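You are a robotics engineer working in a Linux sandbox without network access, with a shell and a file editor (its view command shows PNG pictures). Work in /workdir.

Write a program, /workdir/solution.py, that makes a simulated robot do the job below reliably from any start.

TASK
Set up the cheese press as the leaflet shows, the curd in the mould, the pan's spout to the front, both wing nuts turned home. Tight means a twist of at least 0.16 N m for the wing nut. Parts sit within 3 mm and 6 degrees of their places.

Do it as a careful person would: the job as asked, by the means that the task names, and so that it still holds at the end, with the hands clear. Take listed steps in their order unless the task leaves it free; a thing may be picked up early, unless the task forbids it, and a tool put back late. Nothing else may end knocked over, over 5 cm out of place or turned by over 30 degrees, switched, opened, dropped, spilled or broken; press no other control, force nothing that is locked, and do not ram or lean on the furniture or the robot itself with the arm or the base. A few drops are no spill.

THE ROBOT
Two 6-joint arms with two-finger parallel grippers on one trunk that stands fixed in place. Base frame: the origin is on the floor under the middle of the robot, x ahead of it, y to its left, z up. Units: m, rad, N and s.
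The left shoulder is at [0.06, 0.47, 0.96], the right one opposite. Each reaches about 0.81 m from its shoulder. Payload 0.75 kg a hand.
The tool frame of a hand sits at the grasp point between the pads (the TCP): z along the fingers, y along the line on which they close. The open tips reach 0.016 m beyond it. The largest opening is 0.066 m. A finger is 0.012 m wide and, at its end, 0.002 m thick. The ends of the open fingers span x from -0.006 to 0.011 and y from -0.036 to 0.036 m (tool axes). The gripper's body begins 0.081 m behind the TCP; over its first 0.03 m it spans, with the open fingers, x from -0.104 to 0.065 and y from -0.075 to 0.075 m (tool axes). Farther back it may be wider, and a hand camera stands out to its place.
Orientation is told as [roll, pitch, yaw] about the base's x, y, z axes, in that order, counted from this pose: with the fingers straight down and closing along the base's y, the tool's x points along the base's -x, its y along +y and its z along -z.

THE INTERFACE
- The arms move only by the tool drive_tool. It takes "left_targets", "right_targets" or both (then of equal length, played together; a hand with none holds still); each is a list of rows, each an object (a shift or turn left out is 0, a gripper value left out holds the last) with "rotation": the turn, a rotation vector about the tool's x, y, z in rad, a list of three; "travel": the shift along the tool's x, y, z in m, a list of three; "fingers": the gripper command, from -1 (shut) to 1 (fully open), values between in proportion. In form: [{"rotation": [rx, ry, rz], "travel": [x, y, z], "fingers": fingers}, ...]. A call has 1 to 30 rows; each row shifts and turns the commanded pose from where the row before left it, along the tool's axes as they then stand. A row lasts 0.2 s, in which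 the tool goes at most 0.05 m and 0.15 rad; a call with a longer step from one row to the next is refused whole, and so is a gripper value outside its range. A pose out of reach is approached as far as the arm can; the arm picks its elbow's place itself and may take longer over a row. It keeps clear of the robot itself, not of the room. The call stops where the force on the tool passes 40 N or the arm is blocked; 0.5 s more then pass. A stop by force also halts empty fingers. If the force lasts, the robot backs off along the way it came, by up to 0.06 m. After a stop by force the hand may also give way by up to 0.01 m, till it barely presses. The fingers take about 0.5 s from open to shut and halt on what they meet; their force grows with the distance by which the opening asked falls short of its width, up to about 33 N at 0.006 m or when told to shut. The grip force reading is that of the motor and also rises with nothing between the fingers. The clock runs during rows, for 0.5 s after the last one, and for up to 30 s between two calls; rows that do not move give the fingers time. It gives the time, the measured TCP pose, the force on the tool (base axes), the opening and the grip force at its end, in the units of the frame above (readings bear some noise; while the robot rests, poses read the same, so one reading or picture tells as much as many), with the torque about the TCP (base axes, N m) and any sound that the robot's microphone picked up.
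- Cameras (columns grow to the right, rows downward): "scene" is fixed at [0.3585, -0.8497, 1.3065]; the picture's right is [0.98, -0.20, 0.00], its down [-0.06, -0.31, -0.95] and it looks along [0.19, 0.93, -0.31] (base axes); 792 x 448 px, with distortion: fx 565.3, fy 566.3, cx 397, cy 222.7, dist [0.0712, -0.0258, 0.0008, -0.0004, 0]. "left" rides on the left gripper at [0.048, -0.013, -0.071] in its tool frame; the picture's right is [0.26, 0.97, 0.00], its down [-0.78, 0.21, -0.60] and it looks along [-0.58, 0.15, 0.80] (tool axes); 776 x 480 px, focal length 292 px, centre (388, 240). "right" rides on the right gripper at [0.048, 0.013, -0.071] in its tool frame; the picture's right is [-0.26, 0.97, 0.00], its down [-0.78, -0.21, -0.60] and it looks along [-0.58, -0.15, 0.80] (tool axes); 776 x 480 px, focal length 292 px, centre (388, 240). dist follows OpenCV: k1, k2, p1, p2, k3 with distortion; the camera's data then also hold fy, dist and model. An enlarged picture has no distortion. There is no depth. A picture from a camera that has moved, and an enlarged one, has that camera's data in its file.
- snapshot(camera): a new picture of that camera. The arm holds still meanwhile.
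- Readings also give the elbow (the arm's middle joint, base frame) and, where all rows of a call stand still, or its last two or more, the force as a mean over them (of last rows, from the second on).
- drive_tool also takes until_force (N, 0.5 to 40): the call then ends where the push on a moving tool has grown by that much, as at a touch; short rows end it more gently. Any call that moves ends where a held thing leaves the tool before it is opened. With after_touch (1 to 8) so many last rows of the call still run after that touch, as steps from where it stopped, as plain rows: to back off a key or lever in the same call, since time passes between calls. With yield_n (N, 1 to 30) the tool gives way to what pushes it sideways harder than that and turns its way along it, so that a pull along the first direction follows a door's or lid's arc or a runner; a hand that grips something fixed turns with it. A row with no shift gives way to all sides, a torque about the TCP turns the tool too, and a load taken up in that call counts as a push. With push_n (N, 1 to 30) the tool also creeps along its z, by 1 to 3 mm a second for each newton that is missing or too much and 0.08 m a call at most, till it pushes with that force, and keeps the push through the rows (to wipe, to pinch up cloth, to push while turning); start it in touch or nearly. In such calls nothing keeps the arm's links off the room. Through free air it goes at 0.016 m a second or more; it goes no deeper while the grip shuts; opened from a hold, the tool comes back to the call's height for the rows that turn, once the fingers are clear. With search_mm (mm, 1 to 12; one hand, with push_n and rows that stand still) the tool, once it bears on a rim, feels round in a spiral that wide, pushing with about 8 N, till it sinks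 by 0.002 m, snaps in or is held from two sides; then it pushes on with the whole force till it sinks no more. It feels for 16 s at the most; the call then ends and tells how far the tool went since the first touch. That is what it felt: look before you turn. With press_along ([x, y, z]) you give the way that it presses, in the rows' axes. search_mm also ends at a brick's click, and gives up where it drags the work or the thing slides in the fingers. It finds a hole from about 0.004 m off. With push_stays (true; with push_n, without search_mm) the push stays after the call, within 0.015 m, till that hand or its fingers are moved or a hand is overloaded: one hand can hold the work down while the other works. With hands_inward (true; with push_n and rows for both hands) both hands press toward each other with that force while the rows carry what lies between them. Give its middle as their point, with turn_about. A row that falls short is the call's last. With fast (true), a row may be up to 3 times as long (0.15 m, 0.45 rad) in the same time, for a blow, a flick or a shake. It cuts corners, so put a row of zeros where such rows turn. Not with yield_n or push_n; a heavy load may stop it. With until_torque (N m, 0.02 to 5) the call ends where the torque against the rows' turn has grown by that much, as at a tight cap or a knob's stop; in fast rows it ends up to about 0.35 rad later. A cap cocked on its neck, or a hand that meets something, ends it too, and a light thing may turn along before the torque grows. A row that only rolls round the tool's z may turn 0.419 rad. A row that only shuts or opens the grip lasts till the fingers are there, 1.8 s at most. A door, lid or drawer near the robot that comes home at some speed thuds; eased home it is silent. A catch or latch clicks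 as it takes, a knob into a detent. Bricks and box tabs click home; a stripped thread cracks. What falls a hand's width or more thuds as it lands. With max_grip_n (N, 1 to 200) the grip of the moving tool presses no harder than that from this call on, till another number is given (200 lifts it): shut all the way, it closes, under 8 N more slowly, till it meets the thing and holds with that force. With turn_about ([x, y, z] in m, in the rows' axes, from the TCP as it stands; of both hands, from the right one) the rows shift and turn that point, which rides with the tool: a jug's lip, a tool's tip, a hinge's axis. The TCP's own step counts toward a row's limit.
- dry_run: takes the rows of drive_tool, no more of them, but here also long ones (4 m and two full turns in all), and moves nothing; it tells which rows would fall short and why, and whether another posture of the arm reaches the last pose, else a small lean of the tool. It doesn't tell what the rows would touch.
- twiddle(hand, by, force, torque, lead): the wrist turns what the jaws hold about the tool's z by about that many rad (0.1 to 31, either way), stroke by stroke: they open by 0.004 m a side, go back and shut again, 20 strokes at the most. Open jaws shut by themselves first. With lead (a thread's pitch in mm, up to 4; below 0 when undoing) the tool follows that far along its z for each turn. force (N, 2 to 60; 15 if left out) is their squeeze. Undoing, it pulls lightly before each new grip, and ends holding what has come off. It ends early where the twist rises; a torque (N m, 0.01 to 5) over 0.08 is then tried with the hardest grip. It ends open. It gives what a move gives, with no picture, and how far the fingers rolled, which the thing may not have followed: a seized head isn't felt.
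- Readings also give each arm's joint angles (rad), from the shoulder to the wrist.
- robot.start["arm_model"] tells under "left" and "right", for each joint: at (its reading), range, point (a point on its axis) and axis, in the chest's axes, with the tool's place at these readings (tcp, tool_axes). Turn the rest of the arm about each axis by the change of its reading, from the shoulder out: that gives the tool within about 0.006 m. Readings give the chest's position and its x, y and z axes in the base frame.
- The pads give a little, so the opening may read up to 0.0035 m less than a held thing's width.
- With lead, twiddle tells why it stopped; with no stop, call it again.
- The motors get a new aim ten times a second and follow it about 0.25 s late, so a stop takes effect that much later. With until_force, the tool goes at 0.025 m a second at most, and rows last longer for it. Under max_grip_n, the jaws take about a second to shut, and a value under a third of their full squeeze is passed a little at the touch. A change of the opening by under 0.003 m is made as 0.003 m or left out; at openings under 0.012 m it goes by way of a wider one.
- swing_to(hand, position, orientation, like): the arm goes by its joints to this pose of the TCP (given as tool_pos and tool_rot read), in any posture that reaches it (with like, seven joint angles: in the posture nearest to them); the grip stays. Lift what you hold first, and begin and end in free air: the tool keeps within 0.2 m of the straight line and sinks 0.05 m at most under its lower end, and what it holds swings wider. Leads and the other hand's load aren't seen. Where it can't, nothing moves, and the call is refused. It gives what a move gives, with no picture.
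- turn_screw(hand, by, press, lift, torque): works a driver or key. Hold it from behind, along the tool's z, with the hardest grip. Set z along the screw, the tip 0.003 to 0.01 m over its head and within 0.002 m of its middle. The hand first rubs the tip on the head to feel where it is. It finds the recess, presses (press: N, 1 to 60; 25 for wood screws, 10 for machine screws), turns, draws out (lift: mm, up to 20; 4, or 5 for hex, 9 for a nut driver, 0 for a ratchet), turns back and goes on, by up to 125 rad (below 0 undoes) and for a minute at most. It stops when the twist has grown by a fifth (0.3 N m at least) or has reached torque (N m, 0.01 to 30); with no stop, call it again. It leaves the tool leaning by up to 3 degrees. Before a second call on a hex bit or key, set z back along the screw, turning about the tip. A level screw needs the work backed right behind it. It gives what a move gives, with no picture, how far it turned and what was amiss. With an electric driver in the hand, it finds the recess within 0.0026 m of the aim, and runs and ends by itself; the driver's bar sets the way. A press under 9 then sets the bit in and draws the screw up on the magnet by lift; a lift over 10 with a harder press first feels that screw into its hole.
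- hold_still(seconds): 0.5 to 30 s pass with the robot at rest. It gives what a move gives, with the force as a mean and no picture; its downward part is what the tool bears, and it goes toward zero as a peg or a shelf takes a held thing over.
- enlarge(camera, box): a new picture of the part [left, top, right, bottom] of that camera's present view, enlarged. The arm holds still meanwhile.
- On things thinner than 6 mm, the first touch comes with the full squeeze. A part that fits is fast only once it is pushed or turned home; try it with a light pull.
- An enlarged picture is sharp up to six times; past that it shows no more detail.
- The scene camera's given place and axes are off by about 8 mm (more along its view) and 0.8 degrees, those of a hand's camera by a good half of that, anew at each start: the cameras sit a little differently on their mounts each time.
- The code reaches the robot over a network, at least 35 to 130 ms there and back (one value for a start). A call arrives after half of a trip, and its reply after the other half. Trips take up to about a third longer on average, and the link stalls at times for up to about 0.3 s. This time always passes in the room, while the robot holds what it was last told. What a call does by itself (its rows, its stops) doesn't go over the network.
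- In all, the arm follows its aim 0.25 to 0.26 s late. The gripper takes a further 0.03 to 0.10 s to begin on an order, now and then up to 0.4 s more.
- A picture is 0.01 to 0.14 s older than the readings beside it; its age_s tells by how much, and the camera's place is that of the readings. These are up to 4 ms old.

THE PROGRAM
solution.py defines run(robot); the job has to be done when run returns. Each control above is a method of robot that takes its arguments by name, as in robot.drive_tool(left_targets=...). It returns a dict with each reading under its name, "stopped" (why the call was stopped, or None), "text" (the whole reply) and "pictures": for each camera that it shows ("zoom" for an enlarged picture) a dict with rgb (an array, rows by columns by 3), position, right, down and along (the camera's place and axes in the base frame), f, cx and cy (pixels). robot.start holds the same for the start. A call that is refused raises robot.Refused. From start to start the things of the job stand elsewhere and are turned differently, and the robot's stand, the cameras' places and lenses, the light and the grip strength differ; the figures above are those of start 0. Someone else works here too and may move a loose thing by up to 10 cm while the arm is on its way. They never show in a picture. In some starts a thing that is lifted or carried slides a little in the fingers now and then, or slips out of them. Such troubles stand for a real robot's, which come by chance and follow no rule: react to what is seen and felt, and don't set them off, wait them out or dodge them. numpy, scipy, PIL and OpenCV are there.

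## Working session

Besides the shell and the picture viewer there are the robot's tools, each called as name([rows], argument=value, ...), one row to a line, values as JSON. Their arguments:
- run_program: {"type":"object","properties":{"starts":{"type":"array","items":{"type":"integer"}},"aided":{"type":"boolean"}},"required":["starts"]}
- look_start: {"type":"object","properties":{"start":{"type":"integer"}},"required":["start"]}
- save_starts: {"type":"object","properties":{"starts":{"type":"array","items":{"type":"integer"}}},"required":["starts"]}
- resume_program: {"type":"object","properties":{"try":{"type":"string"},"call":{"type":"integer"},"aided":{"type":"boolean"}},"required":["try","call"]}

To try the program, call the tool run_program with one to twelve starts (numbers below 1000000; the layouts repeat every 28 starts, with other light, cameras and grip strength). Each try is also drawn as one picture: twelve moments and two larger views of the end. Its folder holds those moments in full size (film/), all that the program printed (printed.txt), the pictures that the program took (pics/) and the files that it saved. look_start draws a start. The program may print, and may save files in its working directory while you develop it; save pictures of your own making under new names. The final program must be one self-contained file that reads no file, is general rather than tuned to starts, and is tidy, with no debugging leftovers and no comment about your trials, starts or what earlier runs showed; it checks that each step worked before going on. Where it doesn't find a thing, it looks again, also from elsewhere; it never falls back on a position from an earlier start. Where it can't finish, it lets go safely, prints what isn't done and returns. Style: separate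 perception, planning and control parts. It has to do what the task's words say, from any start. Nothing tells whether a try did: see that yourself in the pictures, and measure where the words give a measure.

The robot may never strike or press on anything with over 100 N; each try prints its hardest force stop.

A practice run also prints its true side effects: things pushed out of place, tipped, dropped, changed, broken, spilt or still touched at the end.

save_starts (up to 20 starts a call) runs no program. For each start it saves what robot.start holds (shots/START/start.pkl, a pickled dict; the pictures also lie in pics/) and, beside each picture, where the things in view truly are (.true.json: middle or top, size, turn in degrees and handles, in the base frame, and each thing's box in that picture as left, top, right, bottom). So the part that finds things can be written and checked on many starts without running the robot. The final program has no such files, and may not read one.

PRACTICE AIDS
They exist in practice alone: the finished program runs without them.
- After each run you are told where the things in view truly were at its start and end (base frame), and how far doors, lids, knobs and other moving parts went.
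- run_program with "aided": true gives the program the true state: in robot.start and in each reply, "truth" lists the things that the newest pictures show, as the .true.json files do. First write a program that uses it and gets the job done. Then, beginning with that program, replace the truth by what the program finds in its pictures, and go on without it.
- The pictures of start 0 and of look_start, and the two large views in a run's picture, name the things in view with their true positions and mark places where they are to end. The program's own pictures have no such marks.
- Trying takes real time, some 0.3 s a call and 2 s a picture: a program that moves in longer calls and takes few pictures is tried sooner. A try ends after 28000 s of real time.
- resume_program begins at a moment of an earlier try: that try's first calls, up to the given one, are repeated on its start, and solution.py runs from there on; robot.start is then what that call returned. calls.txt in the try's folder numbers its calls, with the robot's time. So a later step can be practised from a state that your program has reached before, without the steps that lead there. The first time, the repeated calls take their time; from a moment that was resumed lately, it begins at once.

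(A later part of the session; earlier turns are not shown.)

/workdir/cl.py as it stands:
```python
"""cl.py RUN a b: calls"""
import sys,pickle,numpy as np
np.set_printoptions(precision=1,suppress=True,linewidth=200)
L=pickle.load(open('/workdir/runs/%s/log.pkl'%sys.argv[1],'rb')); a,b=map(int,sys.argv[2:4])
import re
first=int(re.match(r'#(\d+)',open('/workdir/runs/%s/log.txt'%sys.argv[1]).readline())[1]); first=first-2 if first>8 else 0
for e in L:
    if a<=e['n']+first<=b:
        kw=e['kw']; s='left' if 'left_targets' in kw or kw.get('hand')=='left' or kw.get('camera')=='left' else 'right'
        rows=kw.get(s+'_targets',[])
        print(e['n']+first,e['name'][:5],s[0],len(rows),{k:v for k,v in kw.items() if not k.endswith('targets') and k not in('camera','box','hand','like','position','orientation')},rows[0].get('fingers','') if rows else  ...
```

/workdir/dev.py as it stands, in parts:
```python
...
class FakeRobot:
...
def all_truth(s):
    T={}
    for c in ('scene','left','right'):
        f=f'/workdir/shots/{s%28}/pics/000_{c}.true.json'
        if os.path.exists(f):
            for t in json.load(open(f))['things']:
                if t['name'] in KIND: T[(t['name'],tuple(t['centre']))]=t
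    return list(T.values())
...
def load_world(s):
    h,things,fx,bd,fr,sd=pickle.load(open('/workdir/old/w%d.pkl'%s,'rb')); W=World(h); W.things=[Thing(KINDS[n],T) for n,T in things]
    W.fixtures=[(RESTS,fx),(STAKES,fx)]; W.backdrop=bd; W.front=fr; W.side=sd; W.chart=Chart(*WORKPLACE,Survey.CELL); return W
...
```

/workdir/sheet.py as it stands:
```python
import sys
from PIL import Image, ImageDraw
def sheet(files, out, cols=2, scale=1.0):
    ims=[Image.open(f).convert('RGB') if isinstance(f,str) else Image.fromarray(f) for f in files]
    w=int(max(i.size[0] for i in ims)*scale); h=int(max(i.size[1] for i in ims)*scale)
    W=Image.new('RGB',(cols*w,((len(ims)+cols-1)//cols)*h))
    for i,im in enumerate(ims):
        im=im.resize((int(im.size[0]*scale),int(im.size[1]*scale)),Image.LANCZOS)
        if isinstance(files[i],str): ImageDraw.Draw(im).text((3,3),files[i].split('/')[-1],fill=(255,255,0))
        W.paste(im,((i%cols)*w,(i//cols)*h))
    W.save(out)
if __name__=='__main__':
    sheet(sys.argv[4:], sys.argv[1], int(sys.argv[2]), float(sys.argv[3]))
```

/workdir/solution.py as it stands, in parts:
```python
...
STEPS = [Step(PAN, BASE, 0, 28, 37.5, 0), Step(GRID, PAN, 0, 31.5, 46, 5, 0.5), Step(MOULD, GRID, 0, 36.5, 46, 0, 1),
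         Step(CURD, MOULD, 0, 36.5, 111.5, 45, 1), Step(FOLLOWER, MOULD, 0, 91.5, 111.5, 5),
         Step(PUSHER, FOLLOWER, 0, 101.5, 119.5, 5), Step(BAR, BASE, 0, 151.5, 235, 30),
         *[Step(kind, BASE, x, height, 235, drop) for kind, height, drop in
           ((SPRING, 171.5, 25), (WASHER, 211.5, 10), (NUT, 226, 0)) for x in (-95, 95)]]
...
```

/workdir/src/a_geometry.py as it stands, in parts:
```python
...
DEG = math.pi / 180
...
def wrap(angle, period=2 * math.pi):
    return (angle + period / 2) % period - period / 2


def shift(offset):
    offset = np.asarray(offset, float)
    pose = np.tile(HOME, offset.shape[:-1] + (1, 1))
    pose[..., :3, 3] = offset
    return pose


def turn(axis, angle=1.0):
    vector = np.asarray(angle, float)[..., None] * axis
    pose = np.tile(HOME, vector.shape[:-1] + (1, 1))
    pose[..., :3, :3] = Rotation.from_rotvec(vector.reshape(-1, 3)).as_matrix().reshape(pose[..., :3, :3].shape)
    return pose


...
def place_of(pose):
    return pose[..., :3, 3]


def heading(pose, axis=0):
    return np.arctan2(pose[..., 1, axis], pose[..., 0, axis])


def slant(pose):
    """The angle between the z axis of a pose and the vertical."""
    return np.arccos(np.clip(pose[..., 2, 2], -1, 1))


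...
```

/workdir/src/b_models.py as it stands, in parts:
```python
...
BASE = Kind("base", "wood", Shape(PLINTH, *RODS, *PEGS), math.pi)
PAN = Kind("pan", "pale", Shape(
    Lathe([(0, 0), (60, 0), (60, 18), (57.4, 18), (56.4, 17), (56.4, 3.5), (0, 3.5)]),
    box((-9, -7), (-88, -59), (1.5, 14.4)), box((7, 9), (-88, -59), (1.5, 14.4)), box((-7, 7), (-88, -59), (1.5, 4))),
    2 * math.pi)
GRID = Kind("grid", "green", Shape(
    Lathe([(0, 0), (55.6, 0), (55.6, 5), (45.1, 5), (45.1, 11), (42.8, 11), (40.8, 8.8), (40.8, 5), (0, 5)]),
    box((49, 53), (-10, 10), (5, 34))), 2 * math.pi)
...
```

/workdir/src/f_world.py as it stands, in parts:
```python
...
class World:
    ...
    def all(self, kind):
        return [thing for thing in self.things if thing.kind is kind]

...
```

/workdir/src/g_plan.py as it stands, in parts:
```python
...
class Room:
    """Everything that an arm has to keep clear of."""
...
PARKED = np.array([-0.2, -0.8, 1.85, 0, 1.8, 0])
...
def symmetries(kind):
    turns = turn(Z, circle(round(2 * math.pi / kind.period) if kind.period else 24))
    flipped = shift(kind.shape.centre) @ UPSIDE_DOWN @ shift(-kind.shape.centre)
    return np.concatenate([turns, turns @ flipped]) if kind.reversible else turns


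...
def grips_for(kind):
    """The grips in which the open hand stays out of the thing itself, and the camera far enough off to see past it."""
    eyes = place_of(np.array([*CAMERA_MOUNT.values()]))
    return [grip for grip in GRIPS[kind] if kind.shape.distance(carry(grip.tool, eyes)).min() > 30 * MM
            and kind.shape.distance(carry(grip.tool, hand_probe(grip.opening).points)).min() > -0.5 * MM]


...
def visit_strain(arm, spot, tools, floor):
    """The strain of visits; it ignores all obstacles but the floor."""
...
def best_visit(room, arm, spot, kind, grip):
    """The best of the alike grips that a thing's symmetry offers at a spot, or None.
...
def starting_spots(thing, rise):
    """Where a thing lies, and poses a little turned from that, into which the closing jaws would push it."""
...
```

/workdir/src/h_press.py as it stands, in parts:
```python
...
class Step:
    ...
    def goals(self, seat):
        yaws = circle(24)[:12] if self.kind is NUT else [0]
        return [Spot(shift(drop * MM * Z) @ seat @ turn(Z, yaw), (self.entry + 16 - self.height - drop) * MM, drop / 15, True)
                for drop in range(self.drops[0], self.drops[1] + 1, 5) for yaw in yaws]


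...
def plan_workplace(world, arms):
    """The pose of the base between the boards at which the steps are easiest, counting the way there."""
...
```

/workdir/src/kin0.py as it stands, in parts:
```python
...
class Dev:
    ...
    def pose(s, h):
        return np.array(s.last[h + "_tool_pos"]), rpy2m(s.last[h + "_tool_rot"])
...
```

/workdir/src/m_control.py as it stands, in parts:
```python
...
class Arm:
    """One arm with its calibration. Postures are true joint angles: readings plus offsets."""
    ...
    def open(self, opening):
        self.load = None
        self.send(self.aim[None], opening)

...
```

```bash
cd /workdir; cat o1.txt o2.txt | tr -d "'" | paste - - | sed 's/[][]//g' ; python3 cl.py 032_start7 694 698 | cut -c1-230; python3 cl.py 032_start8 771 775 | cut -c1-230;  python3 cl.py 032_start8 1112 1122 | cut -c1-250
```

```text
0 grid l l40 w4 c0.0, l l40 w4 c0.5 0s	0 curd l l29 w60 c0.0, l l30 w60 c0.5 d38 0s
1 grid l l9 w4 c0.0, l l9 w4 c0.0, l l-40 w4 c0.0, l l-39 w4 c0.5 2s	1 curd l l29 w60 c0.0, l l30 w60 c0.3 d38 0s
2 grid l l0 w4 c0.0, l l0 w4 c0.0, l l50 w4 c1.0, l l50 w4 c0.2 2s	2 curd l l10 w60 c0.0, l l9 w60 c0.1 d38 0s
3 grid l l9 w4 c0.0, l l10 w4 c0.0, l l59 w4 c0.2, l l59 w4 c0.5 1s	3 curd l l39 w60 c0.0, l l40 w60 c0.7 d38 0s
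4 grid l l30 w4 c0.2, l l29 w4 c0.1, l l50 w4 c0.1, l l50 w4 c0.3 1s	4 curd l l69 w60 c0.2, l l70 w60 c0.2 d38 0s
5 grid l l40 w20 c0.1, l l39 w20 c0.6, l l50 w4 c0.5, l l50 w4 c0.2 2s	5 curd l l19 w60 c0.0, l l20 w60 c0.5 d38 0s
6 grid l l-40 w4 c0.8, l l-39 w4 c0.5 0s	6 curd l l20 w60 c0.0, l l20 w60 c0.5 d38 0s
7 grid l l-40 w4 c0.8, l l-39 w4 c1.1 0s	7 curd l l39 w60 c0.0, l l40 w60 c0.6 d38 0s
8 grid l l29 w20 c0.0, l l30 w20 c2.2, l l50 w4 c0.1, l l50 w4 c0.2 2s	8 curd l l9 w60 c0.0, l l9 w60 c0.1 d38 0s
9 grid l l39 w4 c0.6, l l40 w4 c0.5 0s	9 curd l l9 w60 c0.0, l l9 w60 c0.1 d38 0s
10 grid l l40 w4 c0.2, l l40 w4 c0.5 0s	10 curd l l20 w60 c0.0, l l20 w60 c0.5 d38 0s
11 grid l l12 w20 c0.7, l l20 w20 c1.0, l l-9 w4 c1.2, l l-9 w4 c0.1, l l40 w4 c0.1, l l40 w4 c0.5 1s	11 curd l l30 w60 c0.0, l l30 w60 c0.2 d38 0s
12 grid l l59 w4 c0.7, l l59 w4 c0.2 0s	12 curd l l49 w60 c0.1, l l50 w60 c0.4 d38 0s
13 grid l l39 w4 c0.0, l l40 w4 c0.5 0s	13 curd l l20 w60 c0.0, l l20 w60 c0.5 d38 0s
14 TROUBLE no way to bring the grid to its place	14 curd l l59 w60 c0.1, l l59 w60 c0.4 d38 0s
15 TROUBLE no way to bring the grid to its place	15 curd l l49 w60 c0.1, l l50 w60 c0.6 d38 0s
16 grid l l40 w4 c0.1, l l40 w4 c0.5 0s	16 curd l l20 w60 c0.0, l l20 w60 c0.5 d38 0s
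17 grid l l50 w4 c0.8, l l59 w4 c0.3 0s	17 curd l l49 w60 c0.1, l l50 w60 c0.4 d38 0s
18 grid l l-39 w4 c0.0, l l-39 w4 c0.4 0s	18 curd l l10 w60 c0.0, l l9 w60 c0.1 d38 0s
19 grid l l50 w20 c1.8, l l50 w20 c0.1, l l50 w4 c0.1, l l50 w4 c0.2 2s	19 curd l l29 w60 c0.0, l l30 w60 c0.5 d38 0s
20 grid l l-9 w4 c0.0, l l-9 w4 c0.0, l l50 w4 c0.1, l l50 w4 c0.2 2s	20 curd l l20 w60 c0.0, l l20 w60 c0.5 d38 0s
21 grid l l50 w4 c1.3, l l50 w4 c0.4 d5 0s	21 curd l l19 w60 c0.0, l l19 w60 c0.5 d38 0s
22 grid l l15 w4 c0.0, l l20 w4 c0.1, l l-39 w4 c0.0, l l-39 w4 c0.4 1s	22 curd l l20 w60 c0.0, l l20 w60 c0.5 d38 0s
23 grid l l53 w4 c0.1, l l59 w4 c0.2 0s	23 curd l l49 w60 c0.1, l l50 w60 c0.5 d38 0s
24 grid l l40 w4 c0.1, l l40 w4 c1.4 0s	24 curd l l-24 w60 c0.0, l l-39 w60 c0.6 d38 0s
25 grid l l39 w4 c0.1, l l39 w4 c0.5 0s	25 curd l l-50 w60 c0.0, l l-49 w60 c0.5 d38 0s
26 grid l l30 w20 c0.1, l l30 w20 c0.0, l l40 w4 c1.0, l l40 w4 c0.5 2s	26 curd l l49 w60 c0.1, l l50 w60 c0.4 d38 0s
27 grid l l39 w4 c0.2, l l40 w4 c0.5 0s	27 curd l l29 w60 c0.0, l l30 w60 c0.6 d38 0s
694 drive l 2 {}  t1138.9 [ 386.3   89.  1145.1] w61.7 g 0.1 F [-3.4, 8.8, -4.3] M [-0.18, 0.04, -0.17]  
695 drive l 1 {'max_grip_n': 4} -1.0 t1143.2 [ 387.    89.3 1145.4] w18.2 g 3.6 F [-2.3, 5.4, -0.6] M [0.0, -0.08, 0.04]  
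696 drive l 16 {'fast': True}  t1147.0 [ 399.    97.4 1166.2] w29.9 g 4.3 F [-9.6, 7.4, 0.6] M [0.08, -0.16, 0.34]  
697 drive l 1 {} 0.8787878787878787 t1147.9 [ 397.5   93.1 1168.8] w61.9 g 0.1 F [0.3, 0.2, 0.3] M [-0.05, 0.0, -0.03]  
698 drive l 12 {'fast': True}  t1150.9 [ 386.8   89.5 1153.9] w61.9 g 0.1 F [-3.3, 7.0, -4.7] M [-0.14, 0.01, -0.21]  
771 drive l 2 {}  t1282.3 [ 310.5  132.7 1152. ] w61.7 g 0.1 F [-2.7, 7.1, -5.8] M [-0.19, -0.03, -0.12]  
772 drive l 1 {'max_grip_n': 4} -1.0 t1285.9 [ 310.7  133.  1152.7] w18.2 g 4.8 F [-2.9, 4.6, -0.4] M [-0.12, -0.21, -0.09]  
773 drive l 14 {'fast': True}  t1289.2 [ 307.1  132.3 1152.9] w34.3 g 5.7 F [-10.7, 8.1, -7.8] M [-0.09, -0.13, 0.31]  
774 drive l 1 {} 0.8787878787878787 t1290.2 [ 309.9  133.  1153.2] w62.2 g 0.0 F [-4.5, 4.9, -4.1] M [0.16, 0.03, -0.04]  
775 drive l 10 {'fast': True}  t1292.8 [ 310.1  132.9 1160. ] w62.2 g 0.1 F [-2.7, 6.8, -5.5] M [-0.2, -0.04, -0.12]  
1112 drive l 18 {'until_torque': 0.35}  t1902.3 [ 495.7  156.9 1141.6] w19.0 g 31.2 F [-0.2, 0.7, 0.2] M [-0.13, -0.18, 0.04] stopped in row 14 (left hand): the torque grew by the amount asked; the commanded pose is now the measured one 
1113 drive l 1 {} 0.8787878787878787 t1903.8 [ 495.8  156.7 1141.9] w62.0 g 0.1 F [0.0, 0.7, -0.4] M [-0.07, -0.14, -0.04]  
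1114 swing l 0 {}  t1904.6 [ 495.6  156.9 1141.4] w62.0 g 0.1 F [1.8, -0.5, 0.0] M [0.08, 0.24, 0.01]  
1115 drive l 2 {}  t1905.5 [ 495.9  156.6 1142.3] w62.0 g 0.0 F [-4.3, 3.4, -1.3] M [0.19, 0.15, 0.06]  
1116 enlar l 0 {}   
1117 drive l 8 {}  t1908.6 [ 495.7  158.8 1148.1] w62.0 g 0.1 F [-3.7, 5.3, -2.6] M [-0.16, 0.02, -0.17]  
1118 drive l 1 {'max_grip_n': 200} -1.0 t1909.7 [ 495.4  158.1 1149.2] w17.5 g 30.8 F [-1.9, 3.8, -0.3] M [-0.09, 0.01, -0.12]  
1119 drive l 18 {'until_torque': 0.5}  t1915.2 [ 495.2  157.4 1143.1] w19.0 g 30.7 F [0.0, 0.8, 0.0] M [-0.17, -0.29, 0.18] stopped in row 15 (left hand): the torque grew by the amount asked; the commanded pose is now the measured one 
1120 drive l 1 {} 0.8787878787878787 t1916.7 [ 495.4  158.5 1142.6] w62.0 g 0.1 F [-1.5, 2.0, -2.2] M [-0.12, -0.21, -0.08]  
1121 swing l 0 {}  t1917.4 [ 495.1  158.2 1142.3] w62.0 g 0.1 F [0.6, -0.6, -0.8] M [0.14, 0.09, 0.0]  
1122 drive l 2 {}  t1918.4 [ 494.8  156.6 1140.6] w62.0 g 0.0 F [-0.5, -1.1, 3.4] M [0.06, -0.03, -0.01]  
```

```bash
cd /workdir; cat src/g_plan.py
```

```text
# ======================================================================================
# PLANNING
# ======================================================================================

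CHANCE = np.random.default_rng(0)


class NoWay(Trouble):
    """No plan was found."""


# ---- Room for the hand, and postures that suit the arm ----------------------------------

@dataclass
class Probe:
    """A hand, with points all over it and its load, and the least margin that they have to keep."""
    shape: Shape
    points: np.ndarray
    least: float

    def margins(self, points):
        """The finger tips may come nearest to other things."""
        return np.maximum(np.minimum(0.1 * (FINGER_TIP[2] - points[..., 2]), 8 * MM), self.least)


@functools.lru_cache(64)
def hand_probe(opening):
    shape = hand_shape(opening)
    tips = np.concatenate([blade.skin(4 * MM) for blade in shape.solids[:2]])
    return Probe(shape, np.concatenate([tips[tips[:, 2] > 0], *[blade.skin(10 * MM) for blade in shape.solids[:2]],
                                        *[solid.skin(22 * MM) for solid in shape.solids[2:]]]), 0.2 * MM)


def travel_probe(opening, load=None):
    """The hand with what it holds, all with one margin."""
    hand = hand_probe(round(opening, 3))
    points = hand.points[::2]
    if load:
        shape = load.thing.kind.shape
        points = np.r_[points, carry(load.pose, shape.skin(max(6 * MM, shape.radius / 8)))]
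    return Probe(hand.shape, points, 15 * MM)


def tightness(margin, distance):
    """One where a margin is just kept, more where it is not."""
    return (margin + 3 * MM) / np.maximum(distance + 3 * MM, 1e-5)


class Room:
    """Everything that an arm has to keep clear of."""
    FAR, LIMB_RADIUS, LIMB_MARGIN = 0.06, 0.035, 0.012
    LIMB = np.outer(np.linspace(0, FOREARM, 11), Z)
    ROD_POINTS = np.stack(combinations([-ROD_X, ROD_X], [0], np.arange(ROD_TOP - 3 * MM, 0.04, -0.012)), 1)
    PEDESTAL = Lathe([(0, -100), (110, -100), (110, 60), (0, 60)])

    def __init__(self, world, arms, without=(), more=()):
        self.world = world
        self.solids = [Placed(solid, pose) for shape, pose in [*world.bodies(without), *more] for solid in shape.solids]
        self.solids += [Placed(self.PEDESTAL, shift(arm.shoulder)) for arm in arms]
        self.rods = carry(world.base.pose, self.ROD_POINTS)
        self.bounds = np.array([(solid.corners.min(0) - self.FAR, solid.corners.max(0) + self.FAR) for solid in self.solids])

    def distance(self, points, floor=True):
        flat = points.reshape(-1, 3)
        x, y, z = flat.T.copy()
        nearest = np.minimum(self.world.room_behind(flat), 0.2)
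        if floor:
            nearest = np.minimum(nearest, z - self.world.height)
        involved = ((self.bounds[:, 0] < flat.max(0)) & (self.bounds[:, 1] > flat.min(0))).all(1)
        for index in np.flatnonzero(involved):
            low, high = self.bounds[index]
            near = np.flatnonzero((z < high[2]) & (x > low[0]) & (x < high[0]) & (y > low[1]) & (y < high[1]))
            nearest[near] = np.minimum(nearest[near], self.solids[index].distance(flat[near]))
        return nearest.reshape(points.shape[:-1])

    def crowding(self, arm, postures, probe):
        """For each posture the worst tightness. The thin rods are also held against the whole hand."""
        _, fore, _, tool = link_poses(arm.shoulder, postures)
        distance = self.distance(np.concatenate([carry(fore, self.LIMB), carry(tool, probe.points)], -2))
        limb, hand = np.split(distance, [len(self.LIMB)], -1)
        rods = carry(invert(tool), self.rods)
        near, gaps = (abs(rods - [0, 0, -0.09]) < 0.14).all(-1), np.ones(rods.shape[:-1])
        gaps[near] = probe.shape.distance(rods[near]) - 4 * MM
        return np.max([tightness(self.LIMB_MARGIN, limb - self.LIMB_RADIUS).max(-1),
                       tightness(probe.margins(probe.points), hand).max(-1), tightness(probe.margins(rods), gaps).max(-1)], 0)


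def ramp(value, start, end):
    """Zero at the start, one at the end and infinite beyond."""
    share = (value - start) / (end - start)
    return np.where(share <= 1, np.maximum(share, 0) ** 2, np.inf)


def strain(q):
    """The cost of a posture: the arm is steered best away from its limits and from stretched joints."""
    slack = np.minimum(q - JOINT_RANGE[0], JOINT_RANGE[1] - q).min(-1)
    return (2 * ramp(q[..., 2], 1.1, 0.52) + ramp(q[..., 2], 2.3, 2.7) + ramp(q[..., 4], 0.6, 0.25)
            + ramp(slack, 0.25, 0.06) + 0.5 * ramp(abs(q[..., 3]), 0.8, 2.1) + 0.02 * q[..., 5] ** 2)


def strain_along(postures):
    """The strain of a move through postures, which must not lie on both sides of a joint's gap."""
    return np.where(abs(np.diff(postures, axis=-2)).max((-1, -2)) < 1.2, strain(postures).max(-1), np.inf)


def cheapest_route(starts, ends, costs, true_cost):
    """A cheap route from the first node to the last, and its cost.

    The costs of the links are estimates; a link's true cost is asked for only when it is on the most promising route.
    The longer the search takes, the more readily it makes do with the best route that it knows.
    """
    usable = np.isfinite(costs)
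    last = max(starts.max(), ends.max())
    graph = csr_matrix((costs[usable] + 1e-6, (starts[usable], ends[usable])), shape=(last + 1, last + 1))
    true_cost, best, least = functools.cache(true_cost), None, np.inf
    for rounds in range(1500):
        totals, before = dijkstra(graph, indices=0, return_predecessors=True)
        if least <= totals[last] * (1 + rounds / 400):
            break
        route = [last]
        while route[0]:
            route.insert(0, before[route[0]])
        for link in itertools.pairwise(route):
            graph[link] = true_cost(*link) + 1e-6
        cost = sum(true_cost(*link) for link in itertools.pairwise(route))
        best, least = (route, cost) if cost < least else (best, least)
    return best, least


# ---- Paths ------------------------------------------------------------------------------

PARKED = np.array([-0.2, -0.8, 1.85, 0, 1.8, 0])


def waypoints(arm, start, goal):
    """Postures that may lie on a way between two others: round each of them, mixtures of both, and drawn in."""
    near = []
    up, back, home = combinations([0, 0.025, 0.06, 0.12, 0.2, 0.28], [0, 0.04, 0.1], [0, 0.06, 0.15])
    for end in (start, goal):
        tool = tool_pose(arm.shoulder, end)
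        inward = unit((arm.shoulder - place_of(tool)) * [1, 1, 0])
        near.append(arm.posture(shift(np.outer(up, Z) + np.outer(home, inward) - np.outer(back, tool[:3, 2])) @ tool)[1:])
        near.append(end + CHANCE.normal([0, -0.3, 0, 0, 0, 0], [0.2, 0.2, 0.25, 0.3, 0.4, 0.5], (40, 6)))
    mixed = start + CHANCE.choice([0, 0.5, 1], (150, 6)) * (goal - start)
    mixed[:, 1:3] += CHANCE.uniform([-0.9, -0.4], [0, 0.5], (150, 2))
    mixed[100:, 3:5] = CHANCE.uniform([-1, 0.5], [1, 1.9], (50, 2))
    drawn_in = [np.r_[end[0], PARKED[1:3], wrist[3:]] for end in (start, goal) for wrist in (end, PARKED)]
    postures = np.concatenate([*near, mixed, drawn_in, [PARKED * arm.mirror]])
    return postures[np.isfinite(strain(postures))]


def plan_path(room, arm, goal):
    """Postures through which the arm gets to a goal. Near its ends the path may be as tight as they are.

    Where that can be done, a load is kept low and over the counter, and the lightly held curd upright.
    """
    world, probe = room.world, travel_probe(arm.opening, arm.load)
    nodes = np.concatenate([[arm.q], waypoints(arm, arm.q, goal), [goal]])
    crowding = room.crowding(arm, nodes, probe)
    tips, ends_room = place_of(tool_pose(arm.shoulder, nodes[[0, -1]])), 0.9 / crowding[[0, -1]] - 0.02
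    reach = np.array([0.6, 0.6, 0.45, 0.2, 0.2, 0.08])
    lengths = cdist(nodes * reach, nodes * reach)

    def unease(postures, crowding):
        tools = tool_pose(arm.shoulder, postures)
        places = place_of(tools)
        away = cdist(places, tips)
        wanted, needed = (ends_room + 10 * away).min(1).clip(0.1, 1), (ends_room + 2 * away).min(1).clip(0.1, 0.6)
        costs = 3 * (crowding.clip(0.35, 1.5) - 0.35) + 100 * np.maximum(wanted - 1 / crowding, 0)
        costs[1 / crowding < needed] = np.inf
        if arm.load:
            margin = (places[:, :2] - [world.front, world.side]).min(1)
            costs += 6 * (1 - margin / 0.06).clip(0, 2) + 3 * (places[:, 2] - world.height)
            costs += (arm.load.thing.kind is CURD) * 40 * np.sin(slant(tools @ arm.load.pose)) ** 2
        return costs

    def true_cost(a, b):
        postures = np.linspace(nodes[a], nodes[b], 3 + int(lengths[a, b] / 0.012))[1:-1]
        for sample in (postures[::6], postures):
            costs = unease(sample, room.crowding(arm, sample, probe))
            if np.isinf(costs).any():
                break
        return 0.04 + lengths[a, b] * (1 + costs.mean())

    costs = unease(nodes, crowding)
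    costs[[0, -1]] = costs[[0, -1]].clip(0, 2)
    starts, ends = combinations(np.arange(len(nodes) - 1), np.arange(1, len(nodes)))
    estimates = 0.04 + (lengths[starts, ends] + 1e-6) * (1.25 + 0.4 * (costs[starts] + costs[ends]))
    route, _ = cheapest_route(starts, ends, estimates, true_cost)
    if route is None:
        raise NoWay(f"no free way for the {arm.side} arm")
    return nodes[route[1:]]


def plan_view(room, arms, points, directions, distance):
    """The arm and posture from which an empty hand best sees some points, from about a distance and one of some directions."""
    azimuth, lean, stretch = combinations(circle(24), np.arange(-75, 76, 15) * DEG, [1, 1.3, 1.7])
    hands, sight, options = leaning(azimuth, lean), unit(np.array([-0.3, 0, 1])), []
    for arm in arms:
        eyes = points.mean(0) - carry(hands, sight) * (distance * stretch)[:, None]
        postures = arm.posture(shift(eyes - carry(hands, place_of(arm.mount))) @ hands)
        askew = 1 + (carry(hands, sight) @ unit(np.atleast_2d(directions)).T).min(1)
        costs = strain(postures) + 6 * askew + stretch + 0.1 * norm(postures - arm.q, axis=1)
        options += [(cost, arm, q) for cost, q in zip(costs, postures) if np.isfinite(cost)]
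    best, least = None, np.inf
    for cost, arm, q in sorted(options, key=lambda option: option[0]):
        if cost > least:
            break
        eye = place_of(tool_pose(arm.shoulder, q) @ arm.mount)
        cost += 6 * (np.min([solid.entry(eye, points - eye) for solid in room.solids], 0) < 0.97).mean()
        if cost < least and room.crowding(arm, q, travel_probe(FULL_OPENING)) < 0.5:
            best, least = (arm, q), cost
    if best is None:
        raise NoWay("no place to look from")
    return best


# ---- Grips ------------------------------------------------------------------------------

FINGER_PLAY, CURD_GRIP = 14 * MM, 5
APPROACH = 45 * MM
LEANS, BACKHANDED = np.arange(-110, 111, 10) * DEG, np.array([-150, -135, -120, 120, 135, 150]) * DEG


@dataclass
class Grip:
    """The tool's pose in the frame of a thing, how wide the thing is there, and whether the thing is already held so."""
    tool: np.ndarray
    width: float
    cost: float = 0.0
    held: bool = False

    @property
    def opening(self):
        return round(min(self.width + FINGER_PLAY, FULL_OPENING), 3)


def pinches(x, y, z, width, depth, azimuth=0.0, leans=LEANS, cost=0.0):
    """Grips with level jaws on a point of a thing, the finger tips reaching some depth past it."""
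    points = np.stack(np.broadcast_arrays(x, y, z + 0 * leans), 1) * MM
    tools = shift(points) @ leaning(azimuth, leans) @ shift(depth * MM * Z - FINGER_TIP)
    return [Grip(tool, width * MM, cost + 0.2 * lean ** 2) for tool, lean in zip(tools, leans)]


def wall_pinches(radius, z, width, depth, bearings, cost=0.0):
    return [grip for bearing in bearings for side in (-1, 1) for grip in pinches(
        radius * math.cos(bearing), radius * math.sin(bearing), z, width, depth, bearing + side * math.pi / 2,
        LEANS[abs(LEANS) < 1.1], cost)]


GRIPS = {
    PAN: wall_pinches(58.2, 14, 3.6, 5, np.arange(-45, 226, 15) * DEG),
    GRID: wall_pinches(51, 25, 4, 5, [0]) + pinches(51, 0, 24, 20, 7, cost=1) + pinches(51, 0, 24, 20, 7, math.pi, cost=1),
    MOULD: wall_pinches(38, 69, 3.3, 6, [0]),
    CURD: pinches(0, 0, 47, 60, 5),
    FOLLOWER: pinches(0, 0, 22, 18, 5),
    PUSHER: pinches(0, 0, 38, 36, 6) + pinches(0, 0, 57, 12, 3, cost=1) + pinches(0, 0, 28, 36, 6, leans=BACKHANDED),
    BAR: [grip for x in (-30, 0, 30) for grip in pinches(x, 0, 14, 36, 6, cost=abs(x) / 40)],
    SPRING: pinches(0, 0, 20, 17.4, 5) + pinches(0, 0, 30, 17.4, 5, cost=0.2),
    WASHER: pinches(0, 0, 3, 28, 4) + pinches(0, 0, 0.4 + 5 * abs(np.sin(LEANS)) + 4 * np.cos(LEANS), 28, 4, cost=0.5),
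    NUT: pinches(0, 0, 18.5, 46, 4, math.pi / 2) + pinches(0, 0, 18.5, 46, 2, math.pi / 2, cost=1)
    + pinches(0, 0, 18.5, 46, 4, math.pi / 2, BACKHANDED),
}


@functools.cache
def symmetries(kind):
    turns = turn(Z, circle(round(2 * math.pi / kind.period) if kind.period else 24))
    flipped = shift(kind.shape.centre) @ UPSIDE_DOWN @ shift(-kind.shape.centre)
    return np.concatenate([turns, turns @ flipped]) if kind.reversible else turns


@functools.cache
def grips_for(kind):
    """The grips in which the open hand stays out of the thing itself, and the camera far enough off to see past it."""
    eyes = place_of(np.array([*CAMERA_MOUNT.values()]))
    return [grip for grip in GRIPS[kind] if kind.shape.distance(carry(grip.tool, eyes)).min() > 30 * MM
            and kind.shape.distance(carry(grip.tool, hand_probe(grip.opening).points)).min() > -0.5 * MM]


# ---- Carrying a thing to its place, if need be by way of the counter and the other hand ----

@dataclass
class Spot:
    """Where a thing is taken or let go, how far it travels up from there, and the cost of using the place.

    A spot with a giver lies in the air: there that arm hands the thing to the other.
    """
    pose: np.ndarray
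    rise: float = 0.03
    cost: float = 0.0
    final: bool = False
    giver: "Arm" = None


@dataclass
class Visit:
    """A hand at a spot, with its grip as seen in the spot's frame."""
    arm: "Arm"
    spot: Spot
    grip: Grip
    cost: float


def visit_tools(spot, tools, steps=1):
    """The poses of a visit: the empty hand moves along its fingers, the loaded one straight up or down."""
    shares = np.linspace(0, 1, steps + 1)[:, None]
    tools = tools[..., None, :, :]
    return np.concatenate([tools @ shift(-APPROACH * shares[:0:-1] * Z), shift(spot.rise * shares * Z) @ tools], -3)


def visit_strain(arm, spot, tools, floor):
    """The strain of visits; it ignores all obstacles but the floor."""
    costs = np.full(tools.shape[:-2], np.inf)
    likely = (abs(tools[..., 2, 1]) < 0.4) & (tools[..., 2, 2] < 0.4)
    likely &= norm(place_of(tools) - WRIST_TO_TCP * tools[..., :3, 2] - arm.shoulder, axis=-1) < 0.6
    if spot.giver:
        outward = np.sign(arm.shoulder[1])
        likely &= ((tools[..., 1, 3] - spot.pose[1, 3]) * outward > 0.025) & (tools[..., 1, 2] * outward < -0.55)
    likely[likely] = carry(tools[likely], HAND_CORNERS)[..., 2].min(-1) > floor
    if likely.any():
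        costs[likely] = strain_along(arm.posture(visit_tools(spot, tools[likely])))
    return costs


def best_visit(room, arm, spot, kind, grip):
    """The best of the alike grips that a thing's symmetry offers at a spot, or None.

    A hold cannot be chosen any more, so it may do with less room, and its finger tips may touch down first.
    """
    variants = symmetries(kind) @ grip.tool
    costs = visit_strain(arm, spot, spot.pose @ variants, room.world.height)
    steps, best = 2 + int(spot.rise / 0.025), None
    pose, limit = (shift(2.5 * MM * Z) @ spot.pose, 1.5) if grip.held else (spot.pose, 1.0)
    for index in np.argsort(costs)[:np.isfinite(costs).sum()]:
        if best and best.cost < costs[index] + 0.7:
            break
        postures = arm.posture(visit_tools(spot, pose @ variants[index], steps))
        crowding = room.crowding(arm, postures[:steps + 1], hand_probe(grip.opening)).max()
        if crowding < limit:
            crowding = max(crowding, room.crowding(arm, postures[steps:], hand_probe(grip.width)).max())
        cost = costs[index] + 2 * ramp(crowding, 0.4, limit)
        if cost < (best.cost if best else np.inf):
            best = Visit(arm, spot, Grip(variants[index], grip.width), cost)
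    return best


def starting_spots(thing, rise):
    """Where a thing lies, and poses a little turned from that, into which the closing jaws would push it."""
    kind, spots = thing.kind, [Spot(thing.pose, rise)]
    axes = {BAR: 12 * thing.pose[:3, 0], NUT: 12 * thing.pose[:3, 2], GRID: 22 * Z, PUSHER: 20 * Z, SPRING: 20 * Z}
    if kind in axes:
        pivot = shift(carry(thing.pose @ GRIPS[kind][len(LEANS) // 2].tool, FINGER_TIP - 5 * MM * Z))
        spots += [Spot(pivot @ turn(axes[kind], way * DEG) @ invert(pivot) @ thing.pose, rise, 2) for way in (-1, 1)]
    return spots


def stagings(world, thing, keep_out=(), rests=None):
    """Free and level places on and between the boards where a thing can be put down, most of them where both arms get."""
    kind, spots = thing.kind, []
    others = Room(world, [], [thing, *world.all(BOARD)], keep_out)
    skin = CHANCE.permutation(kind.shape.skin(kind.shape.radius / 5))[:60]
    farthest = np.max([board.corners[:, :2].max(0) for board in world.all(BOARD)], 0)
    for rest in rests or kind.rests:
        count = 8000 if kind.shape.radius > 0.05 else 2500
        poses = turn(Z, CHANCE.uniform(0, 2 * math.pi, count)) @ rest @ shift(-kind.shape.centre)
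        poses[:, 0, 3] += world.front + CHANCE.uniform(0.02, CHANCE.choice([0.2, 0.42], count))
        poses[:, 1, 3] += CHANCE.normal(0, CHANCE.choice([0.1, 0.4], count))
        centres = carry(poses, kind.shape.centre)
        stand = centres[:, None] + (carry(poses, skin) - centres[:, None]) * (0.4 if kind is BAR else 1)
        stand += 6 * MM * unit((stand - centres[:, None]) * [1, 1, 0])
        grounds = world.ground(stand.reshape(-1, 3)).reshape(count, -1)
        poses[:, 2, 3] += grounds[:, 0] - carry(poses[0], kind.shape.corners)[:, 2].min()
        margins = (stand[..., :2] - [world.front, world.side]).min((1, 2))
        chosen = (np.ptp(grounds, axis=1) < MM) & (margins > 0.012) & (centres[:, :2] < farthest).all(1)
        poses, margins = poses[chosen], margins[chosen]
        points = carry(poses, skin)
        level = world.ground(points.reshape(-1, 3)).reshape(len(poses), -1).max(1) < points[..., 2].min(1) + MM
        costs = ramp(others.distance(points, floor=False).min(1), 0.04, 0.012) + ramp(margins, 0.06, 0.012)
        costs += 2 * (rest is ON_ITS_SIDE and not kind.period)
        usable = level & np.isfinite(costs)
        spots += [Spot(pose, cost=cost) for pose, cost in zip(poses[usable], costs[usable])][:500]
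    return [spots[index] for index in CHANCE.permutation(len(spots))]


def meeting_places(world, arms, thing):
    """Where else a thing can go from hand to hand: the long bar in the air, a small thing on top of the seated bar."""
    if thing.kind is not BAR:
        along, yaw = combinations([-0.05, -0.027, 0.027, 0.05], circle(12)[:6 if thing.kind.period else 1])
        poses = world.base.pose @ shift(np.outer(along, X) + BAR_TOP * Z) @ turn(Z, yaw)
        return [Spot(pose, cost=3) for pose in poses if any(part.kind is BAR for part in world.press)]
    ahead, aside, up, yaw = combinations([0.04, 0.08, 0.13], [-0.12, -0.06, 0, 0.06, 0.12], [0.07, 0.14, 0.22, 0.29],
                                         np.array([70, 90, 110]) * DEG)
    poses = shift(np.stack([world.front + ahead, aside, world.height + up], 1)) @ turn(Z, yaw)
    gaps = Room(world, arms, [thing]).distance(carry(poses, thing.kind.shape.skin(0.012))).min(1)
    costs = 1 + 3 * up + ramp(gaps, 0.05, 0.025)
    return [Spot(pose, cost=cost, giver=arm) for pose, cost in zip(poses, costs) if np.isfinite(cost) for arm in arms]


LEG_COST = 4.0


def plan_transfer(world, arms, thing, goals, rise=0.03):
    """The visits in which a thing is taken and put down, in turn, until it is at one of the goals.

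    If an arm already holds the thing, the first visit is the one in which it is put down.
    """
    room, kind = Room(world, arms, [thing]), thing.kind
    holder = next((arm for arm in arms if arm.load), None)
    grips = grips_for(kind) + ([Grip(invert(holder.load.pose), holder.load.width, np.inf, True)] if holder else [])
    variants = symmetries(kind) @ np.array([grip.tool for grip in grips])[:, None]
    hands = list(itertools.product(arms, grips))
    fees, sides = LEG_COST + np.array([grip.cost for _, grip in hands]), np.arange(len(hands)) // len(grips)

    starts = [] if holder else starting_spots(thing, rise)

    def solve(stops):
        """The nodes are the outset, the spots, the hands with each grip, and the end."""
        spots = [None, *starts, *stops]
        first_hand, end = len(spots), len(spots) + len(hands)
        visit = functools.cache(lambda spot, hand: best_visit(
            room, hands[hand - first_hand][0], spots[spot], kind, hands[hand - first_hand][1]))
        strains = np.array([np.concatenate([visit_strain(arm, spot, spot.pose @ variants, world.height).min(1)
                                            for arm in arms]) for spot in spots[1:]]) + 0.3
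        spot_costs, finals = np.array([spot.cost for spot in spots[1:]]), np.array([spot.final for spot in spots[1:]])
        givers = np.array([arms.index(spot.giver) if spot.giver else -1 for spot in spots[1:]])
        at, by = np.nonzero(np.isfinite(strains))
        no_taking, no_putting = finals[at] | (givers[at] == sides[by]), (at < len(starts)) | (givers[at] == 1 - sides[by])
        links = [(1 + at, first_hand + by, np.where(no_taking, np.inf, strains[at, by] + fees[by])),
                 (first_hand + by, 1 + at, np.where(no_putting, np.inf, strains[at, by] + spot_costs[at])),
                 *[([1 + index], [end], [0]) for index in np.flatnonzero(finals)],
                 *[([0], [1 + index], [spot.cost]) for index, spot in enumerate(starts)]]
        if holder:
            links.append(([0], [first_hand + (arms.index(holder) + 1) * len(grips) - 1], [0]))

        def true_cost(a, b):
            if a == 0 or b == end:
                return spots[b].cost if b < first_hand else 0
            found = visit(min(a, b), max(a, b))
            return found.cost + (fees[b - first_hand] if a < b else spots[b].cost) if found else np.inf

        route, cost = cheapest_route(*joined(links), true_cost)
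        return route and [visit(*sorted(link)) for link in itertools.pairwise(route[1:-1])], cost

    visits, cost = solve(goals)
    if cost > (1 if holder else 2) * LEG_COST + 3:
        spots, meetings = stagings(world, thing), meeting_places(world, arms, thing)
        visits, cost = solve(goals + meetings + spots[:len(spots) * 8 // max(8, len(grips))])
        if not visits:
            visits, cost = solve(goals + meetings + spots)
    if not visits:
        raise NoWay(f"no way to bring the {kind.name} to its place")
    return visits


def plan_sightings(room, arm, tool, points, pitches):
    """Two postures round a tool pose from which the camera sees some points past the fingers and their load."""
    bearing, away, up, pitch = combinations(circle(12), [0.025, 0.05, 0.09, 0.16], [0.005, 0.03, 0.07], pitches)
    offsets = turn(Z, bearing)[:, :3, 0] * away[:, None] + np.outer(up, Z)
    postures = np.r_[[arm.posture(tool)], arm.posture(shift(offsets) @ tool @ turn(Y, pitch))]
    postures = postures[np.isfinite(strain(postures)) & (abs(postures - postures[0]).max(1) < 1)]
    crowding = room.crowding(arm, postures, travel_probe(arm.opening, arm.load))
    costs, sights = strain(postures) + 2 * ramp(crowding, 0.45, max(0.9, 1.01 * crowding[0])), []
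    for index, place in enumerate(tool_pose(arm.shoulder, postures)):
        view = blank_view(place @ arm.mount)
        hiding = [(fingers_shape(arm.opening), place), (arm.load.thing.kind.shape, place @ arm.load.pose)]
        costs[index] += 8 * norm(place_of(place) - place_of(tool)) - 6 * math.sqrt(view.shows(points, hiding).mean())
        sights.append(unit(points.mean(0) - view.eye))
    first = costs.argmin()
    second = (costs - 4 * norm(np.array(sights) - sights[first], axis=1).clip(0, 0.45)).argmin()
    return sorted(postures[[first, second]], key=lambda posture: norm(posture - arm.q))
```

```bash
cd /workdir; cat > t77.py <<'EOF'
import os; os.environ['OMP_NUM_THREADS']='1'; os.environ['OPENBLAS_NUM_THREADS']='1'
exec(open('dev.py').read()); cv2.setNumThreads(1)
for s in map(int,sys.argv[1:]):
    W=load_world(s); rb=FakeRobot(s); arms=[Arm(rb,k) for k in ('right','left')]
    for a in arms: a.reading=PARKED*a.mirror
    base=W.all(BASE)[0]
    tb=[t for t in all_truth(s) if t['name']=='press base'][0]; base.pose=shift(place_of(base.pose))@turn(Z,heading(base.pose)+(0 if abs(wrap(heading(base.pose)-tb['yaw']*DEG))<1.5 else math.pi))
    base.pose=plan_workplace(W,arms)
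    p=W.all(PAN)[0]; p.pose=base.pose@STEPS[0].seat; W.seated[STEPS[0]]=p
    g=W.all(GRID)[0]; print(s,'grid',place_of(g.pose).round(3),round(heading(g.pose)/DEG),'base',place_of(base.pose).round(3),round(heading(base.pose)/DEG))
    room=Room(W,arms,[g])
    for name,spots in (('start',starting_spots(g,.03)),('goal',STEPS[1].goals(base.pose@STEPS[1].seat))):
      for sp in spots:
        for a in arms:
            out=[]
            for gr in grips_for(GRID):
                st=visit_strain(a,sp,sp.pose@symmetries(GRID)@gr.tool,W.height).min()
                if np.isfinite(st):
                    v=best_visit(room,a,sp,GRID,gr); T=sp.pose@gr.tool
                    out.append('w%d l%d %.1f/%s'%(gr.width*1e3,math.copysign(180-slant(T)/DEG,-T[2,0]),st,'%.1f'%v.cost if v else '-'))
            print('  ',name,a.side,out)
EOF
python3 t77.py 14 15
```

```text
14 grid [0.68 0.11 0.93] -99 base [ 0.46 -0.04  0.92] -91
   start right []
   start left ['w4 l60 1.3/-']
   start right []
   start left ['w4 l50 2.0/-']
   start right []
   start left []
   goal right ['w4 l-59 0.1/1.7', 'w4 l-49 0.1/0.3', 'w4 l-39 0.1/0.4', 'w4 l-30 0.1/-', 'w4 l-19 0.1/-', 'w4 l-9 0.7/-', 'w4 l9 0.8/-', 'w4 l20 0.1/-', 'w4 l30 0.0/-', 'w4 l40 0.0/0.5', 'w4 l50 0.1/0.2', 'w4 l59 0.1/0.3', 'w20 l-59 0.1/-', 'w20 l-49 0.1/-', 'w20 l-39 0.1/-', 'w20 l-30 0.1/-', 'w20 l-19 0.1/-', 'w20 l-9 0.7/-', 'w20 l9 0.8/-', 'w20 l20 0.1/-', 'w20 l30 0.0/-', 'w20 l40 0.0/-', 'w20 l50 0.1/-', 'w20 l59 0.1/-', 'w20 l70 0.2/-', 'w20 l80 0.3/-']
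   goal left ['w20 l-59 0.5/-', 'w20 l-49 2.0/-']
   goal right ['w4 l-59 0.1/0.5', 'w4 l-49 0.1/0.3', 'w4 l-39 0.1/0.4', 'w4 l-30 0.1/-', 'w4 l-19 0.1/-', 'w4 l-9 0.8/-', 'w4 l9 1.0/-', 'w4 l20 0.1/-', 'w4 l30 0.0/-', 'w4 l40 0.0/0.8', 'w4 l50 0.1/0.2', 'w4 l59 0.1/0.3', 'w20 l-59 0.1/-', 'w20 l-49 0.1/-', 'w20 l-39 0.1/-', 'w20 l-30 0.1/-', 'w20 l-19 0.1/-', 'w20 l-9 0.8/-', 'w20 l9 1.0/-', 'w20 l20 0.1/-', 'w20 l30 0.0/-', 'w20 l40 0.0/-', 'w20 l50 0.1/-', 'w20 l59 0.1/-', 'w20 l70 0.2/-', 'w20 l80 0.3/-']
   goal left ['w20 l-59 0.5/-', 'w20 l-49 2.0/-']
15 grid [0.62 0.31 0.93] -174 base [0.44 0.02 0.92] -73
   start right []
   start left ['w4 l-50 0.0/-', 'w4 l-40 0.0/0.0', 'w4 l-30 0.1/0.1', 'w4 l-20 0.1/0.1', 'w4 l-10 0.4/0.4', 'w4 l0 1.1/1.1', 'w4 l0 1.2/1.2', 'w4 l10 0.4/0.4', 'w4 l20 0.1/0.1', 'w4 l30 0.0/0.0', 'w4 l40 0.1/0.1', 'w4 l50 0.1/0.1', 'w4 l60 0.1/0.6', 'w20 l-50 0.2/-', 'w20 l-40 0.1/-', 'w20 l-30 0.1/-', 'w20 l-20 0.1/-', 'w20 l-10 0.1/0.2', 'w20 l0 1.0/1.0', 'w20 l0 1.3/1.3', 'w20 l10 0.0/0.0', 'w20 l20 0.0/0.1', 'w20 l30 0.0/-', 'w20 l40 0.0/-', 'w20 l50 0.1/-', 'w20 l60 0.3/-', 'w20 l70 0.5/-']
   start right []
   start left ['w4 l-50 0.9/-', 'w4 l-40 0.9/0.9', 'w4 l-30 1.0/1.0', 'w4 l-20 1.0/1.0', 'w4 l-10 1.1/1.1', 'w4 l0 1.2/1.2', 'w4 l9 1.3/1.3', 'w4 l19 1.4/1.4', 'w4 l29 1.6/1.6', 'w4 l39 1.7/1.8', 'w4 l49 1.9/2.0', 'w4 l-49 1.9/2.4', 'w4 l-39 1.8/1.8', 'w4 l-29 1.6/1.6', 'w4 l-19 1.4/1.4', 'w4 l-9 1.3/1.3', 'w4 l0 1.2/1.2', 'w4 l10 1.1/1.1', 'w4 l20 1.0/1.0', 'w4 l30 1.0/1.0', 'w4 l40 0.9/0.9', 'w4 l50 0.9/0.9', 'w4 l60 0.9/1.4', 'w20 l0 1.3/1.3', 'w20 l10 0.0/0.0', 'w20 l20 0.0/0.1', 'w20 l30 0.0/-', 'w20 l40 0.2/-']
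   start right []
   start left ['w4 l-50 0.1/-', 'w4 l-40 0.1/0.1', 'w4 l-30 0.1/0.1', 'w4 l-20 0.1/0.1', 'w4 l-10 0.2/0.2', 'w4 l0 1.0/1.0', 'w4 l0 1.3/1.3', 'w4 l10 0.1/0.1', 'w4 l20 0.0/0.0', 'w4 l30 0.0/0.0', 'w4 l40 0.0/0.0', 'w4 l50 0.1/0.1', 'w4 l60 0.1/0.7', 'w20 l-50 0.1/-', 'w20 l-40 0.1/-', 'w20 l-30 0.1/-', 'w20 l-20 0.1/-', 'w20 l-10 0.2/0.2', 'w20 l0 1.0/1.0', 'w20 l0 1.2/1.2', 'w20 l10 0.1/0.1', 'w20 l20 0.0/0.3', 'w20 l30 0.0/-', 'w20 l40 0.0/-', 'w20 l50 0.1/-', 'w20 l60 0.1/-', 'w20 l70 0.2/-']
   goal right ['w4 l-59 0.1/-', 'w4 l-49 0.1/0.3', 'w4 l-39 0.1/0.4', 'w4 l-30 0.1/-', 'w4 l-19 0.8/-', 'w4 l20 1.0/-', 'w4 l30 0.1/-', 'w4 l40 0.0/0.5', 'w4 l50 0.0/0.2', 'w4 l59 0.1/0.3', 'w20 l-59 0.1/-', 'w20 l-49 0.1/-', 'w20 l-39 0.3/-', 'w20 l-30 1.1/-', 'w20 l30 1.3/-', 'w20 l40 0.4/-', 'w20 l50 0.1/-', 'w20 l59 0.1/-', 'w20 l70 0.1/-', 'w20 l80 0.2/-']
   goal left ['w20 l30 0.7/-', 'w20 l40 0.0/-', 'w20 l50 0.0/-', 'w20 l-59 0.3/-', 'w20 l-49 0.1/-', 'w20 l-39 0.1/-', 'w20 l-30 0.6/-']
   goal right ['w4 l-59 0.1/0.6', 'w4 l-49 0.1/0.3', 'w4 l-39 0.1/0.4', 'w4 l-30 0.1/-', 'w4 l-19 0.8/-', 'w4 l20 1.0/-', 'w4 l30 0.1/-', 'w4 l40 0.0/0.8', 'w4 l50 0.0/0.2', 'w4 l59 0.1/0.3', 'w20 l-59 0.1/-', 'w20 l-49 0.1/-', 'w20 l-39 0.3/-', 'w20 l-30 1.1/-', 'w20 l30 1.3/-', 'w20 l40 0.4/-', 'w20 l50 0.1/-', 'w20 l59 0.1/-', 'w20 l70 0.1/-', 'w20 l80 0.2/-']
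   goal left ['w20 l30 0.7/-', 'w20 l40 0.0/-', 'w20 l50 0.0/-', 'w20 l-59 0.3/-', 'w20 l-49 0.1/-', 'w20 l-39 0.1/-', 'w20 l-30 0.6/-']
```

```bash
cd /workdir; grep -n "GRID:" -A2 old/src_1500/g_plan.py | head; for s in 1 2 4; do echo == $s; awk '/fit step1:grid/{p=1} /fit step2/{p=0} p' runs/032_start$s/log.txt | sed -E 's/ t[0-9]+ r[0-9]+ +/ /' | grep -E "take|shut|settle|load|!!|put_down" | head -14 | cut -c1-170; done
```

```text
249:    GRID: wall_pinches(51, 25, 4, 5, [0]) + wall_pinches(42.8, 10.5, 4.4, 1, circle(24)[2:-1], cost=3),
250-    MOULD: wall_pinches(38, 69, 3.3, 6, [0]),
251-    CURD: pinches(0, 0, 47, 60, 5),
--
347:    axes = {BAR: 12 * thing.pose[:3, 0], NUT: 12 * thing.pose[:3, 2], GRID: 22 * Z, PUSHER: 20 * Z, SPRING: 20 * Z}
348-    if kind in axes:
349-        pivot = shift(carry(thing.pose @ GRIPS[kind][len(LEANS) // 2].tool, FINGER_TIP - 5 * MM * Z))
== 1
== 2
== 4
```

```bash
cd /workdir; grep -n "step1" runs/032_start1/log.txt | head -3; for s in 1 2 4; do echo == $s; grep -A400 -m1 "step1" runs/032_start$s/log.txt | sed -E 's/ t[0-9]+ r[0-9]+ +/ /' | grep -E "take|shut|settle|load|!!|put_down" | head -12 | cut -c1-170; done
```

```text
98:#130 t252 r451  checkpoint 129 fit  step1:grid
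99:#130 t252 r451  fit  step1:grid
113:#152 t284 r513  checkpoint 151 fit  step1:grid
== 1
#130 take  grid[508. 281. 941.] t0 <left lean 9 az -17 at [507. 281. 924.] c0.0>
#139 settle 4 [-1.09  0.41 -1.09]
#140 shut -> 1.5 F [-8.9  3.  -0.1]
#142 fit39 load grid v1 sup 0.22 d [ 0.28 -0.15 -0.56] [-2.8 -0.7 -0.9]
#142 fit40 load grid v1 sup 0.63 d [-0.16 -0.31  6.27] [-8.9 -0.   1.5]
#142 put_down  <left lean 13 az -28 at [523. 107. 914.] c0.8>
#143 !! put_down Stopped the left arm was stopped: stopped in row 5 (left hand): the held thing left the tool; the commanded pose is now the measured one
#143 !! fit Stopped the left arm was stopped: stopped in row 5 (left hand): the held thing left the tool; the commanded pose is now the measured one
#152 take  grid[516. 226. 941.] t9 <left lean 32 az -79 at [525. 210. 924.] c1.0>
#158 settle 1 [-0.34  0.63 -0.82]
#159 shut -> 3.0 F [ 0.1 -0.1  5.5]
#161 fit43 load grid v1 sup 0.77 d [-1.25 -0.04  0.6 ] [0.3 0.  0.1]
== 2
#88 take  grid[505. 354. 944.] t0 <left lean 0 az -97 at [505. 354. 927.] c0.1>
#96 settle 3 [ 0.63 -0.47  0.  ]
#97 shut -> 1.5 F [11.5 -3.3  0.6]
#98 !! take Stopped the left arm was stopped: stopped in row 4 (left hand): the held thing left the tool; the commanded pose is now the measured one
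#98 !! fit Stopped the left arm was stopped: stopped in row 4 (left hand): the held thing left the tool; the commanded pose is now the measured one
#107 take  grid[511. 353. 944.] t0 <left lean 0 az -97 at [511. 353. 927.] c0.0>
#113 settle 1 [-0.5  -0.18 -1.04]
#114 shut -> 1.5 F [0.8 0.  4.3]
#116 fit32 load grid v1 sup 0.36 d [ 0.46 -0.96 -0.43] [ 2.1 -2.1 -0.1]
#116 fit33 load grid v1 sup 0.66 d [ 0.21 -0.51  2.14] [ 3.6 -0.  -0.1]
#118 fit34 load grid v1 sup 0.61 d [-0.02  0.2   0.9 ] [0.4 0.1 0. ]
#120 fit35 load grid v1 sup 0.59 d [0.08 0.25 0.98] [ 1.1 -0.2 -0. ]
== 4
#121 take  grid[582. 154. 943.] t0 <left lean 40 az -3 at [582. 154. 926.] c1.8>
#128 settle 2 [-0.22  0.05 -1.  ]
#129 shut -> 1.7 F [ 7.9 -6.   0.2]
#131 fit42 load grid v1 sup 0.42 d [ 3.17  0.99 -0.77] [-0.6  2.6  2.3]
#131 fit43 load grid v1 sup 0.74 d [ 8.57  0.28 -5.63] [-0.6 -0.1  3.2]
#133 fit44 load grid v1 sup 0.61 d [ 0.24 -0.1   0.22] [-0.3  0.1  0.3]
#133 fit45 load grid v1 sup 0.61 d [ 0.23 -0.1   0.23] [-0.4  0.1  0.2]
#135 fit46 load grid v1 sup 0.60 d [ 0.31 -0.12  0.31] [-0.5  0.1  0.4]
#140 settle 4 [-0.13  0.97 -2.  ]
#141 fit48 load grid v1 sup 0.64 d [ 0.23 -0.08  0.41] [-0.4  0.1  0.3]
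#144 settle 3 [-0.3  -0.16 -0.64]
#145 fit50 load grid v1 sup 0.64 d [ 0.28 -0.11  0.5 ] [-0.5  0.   0.4]
```

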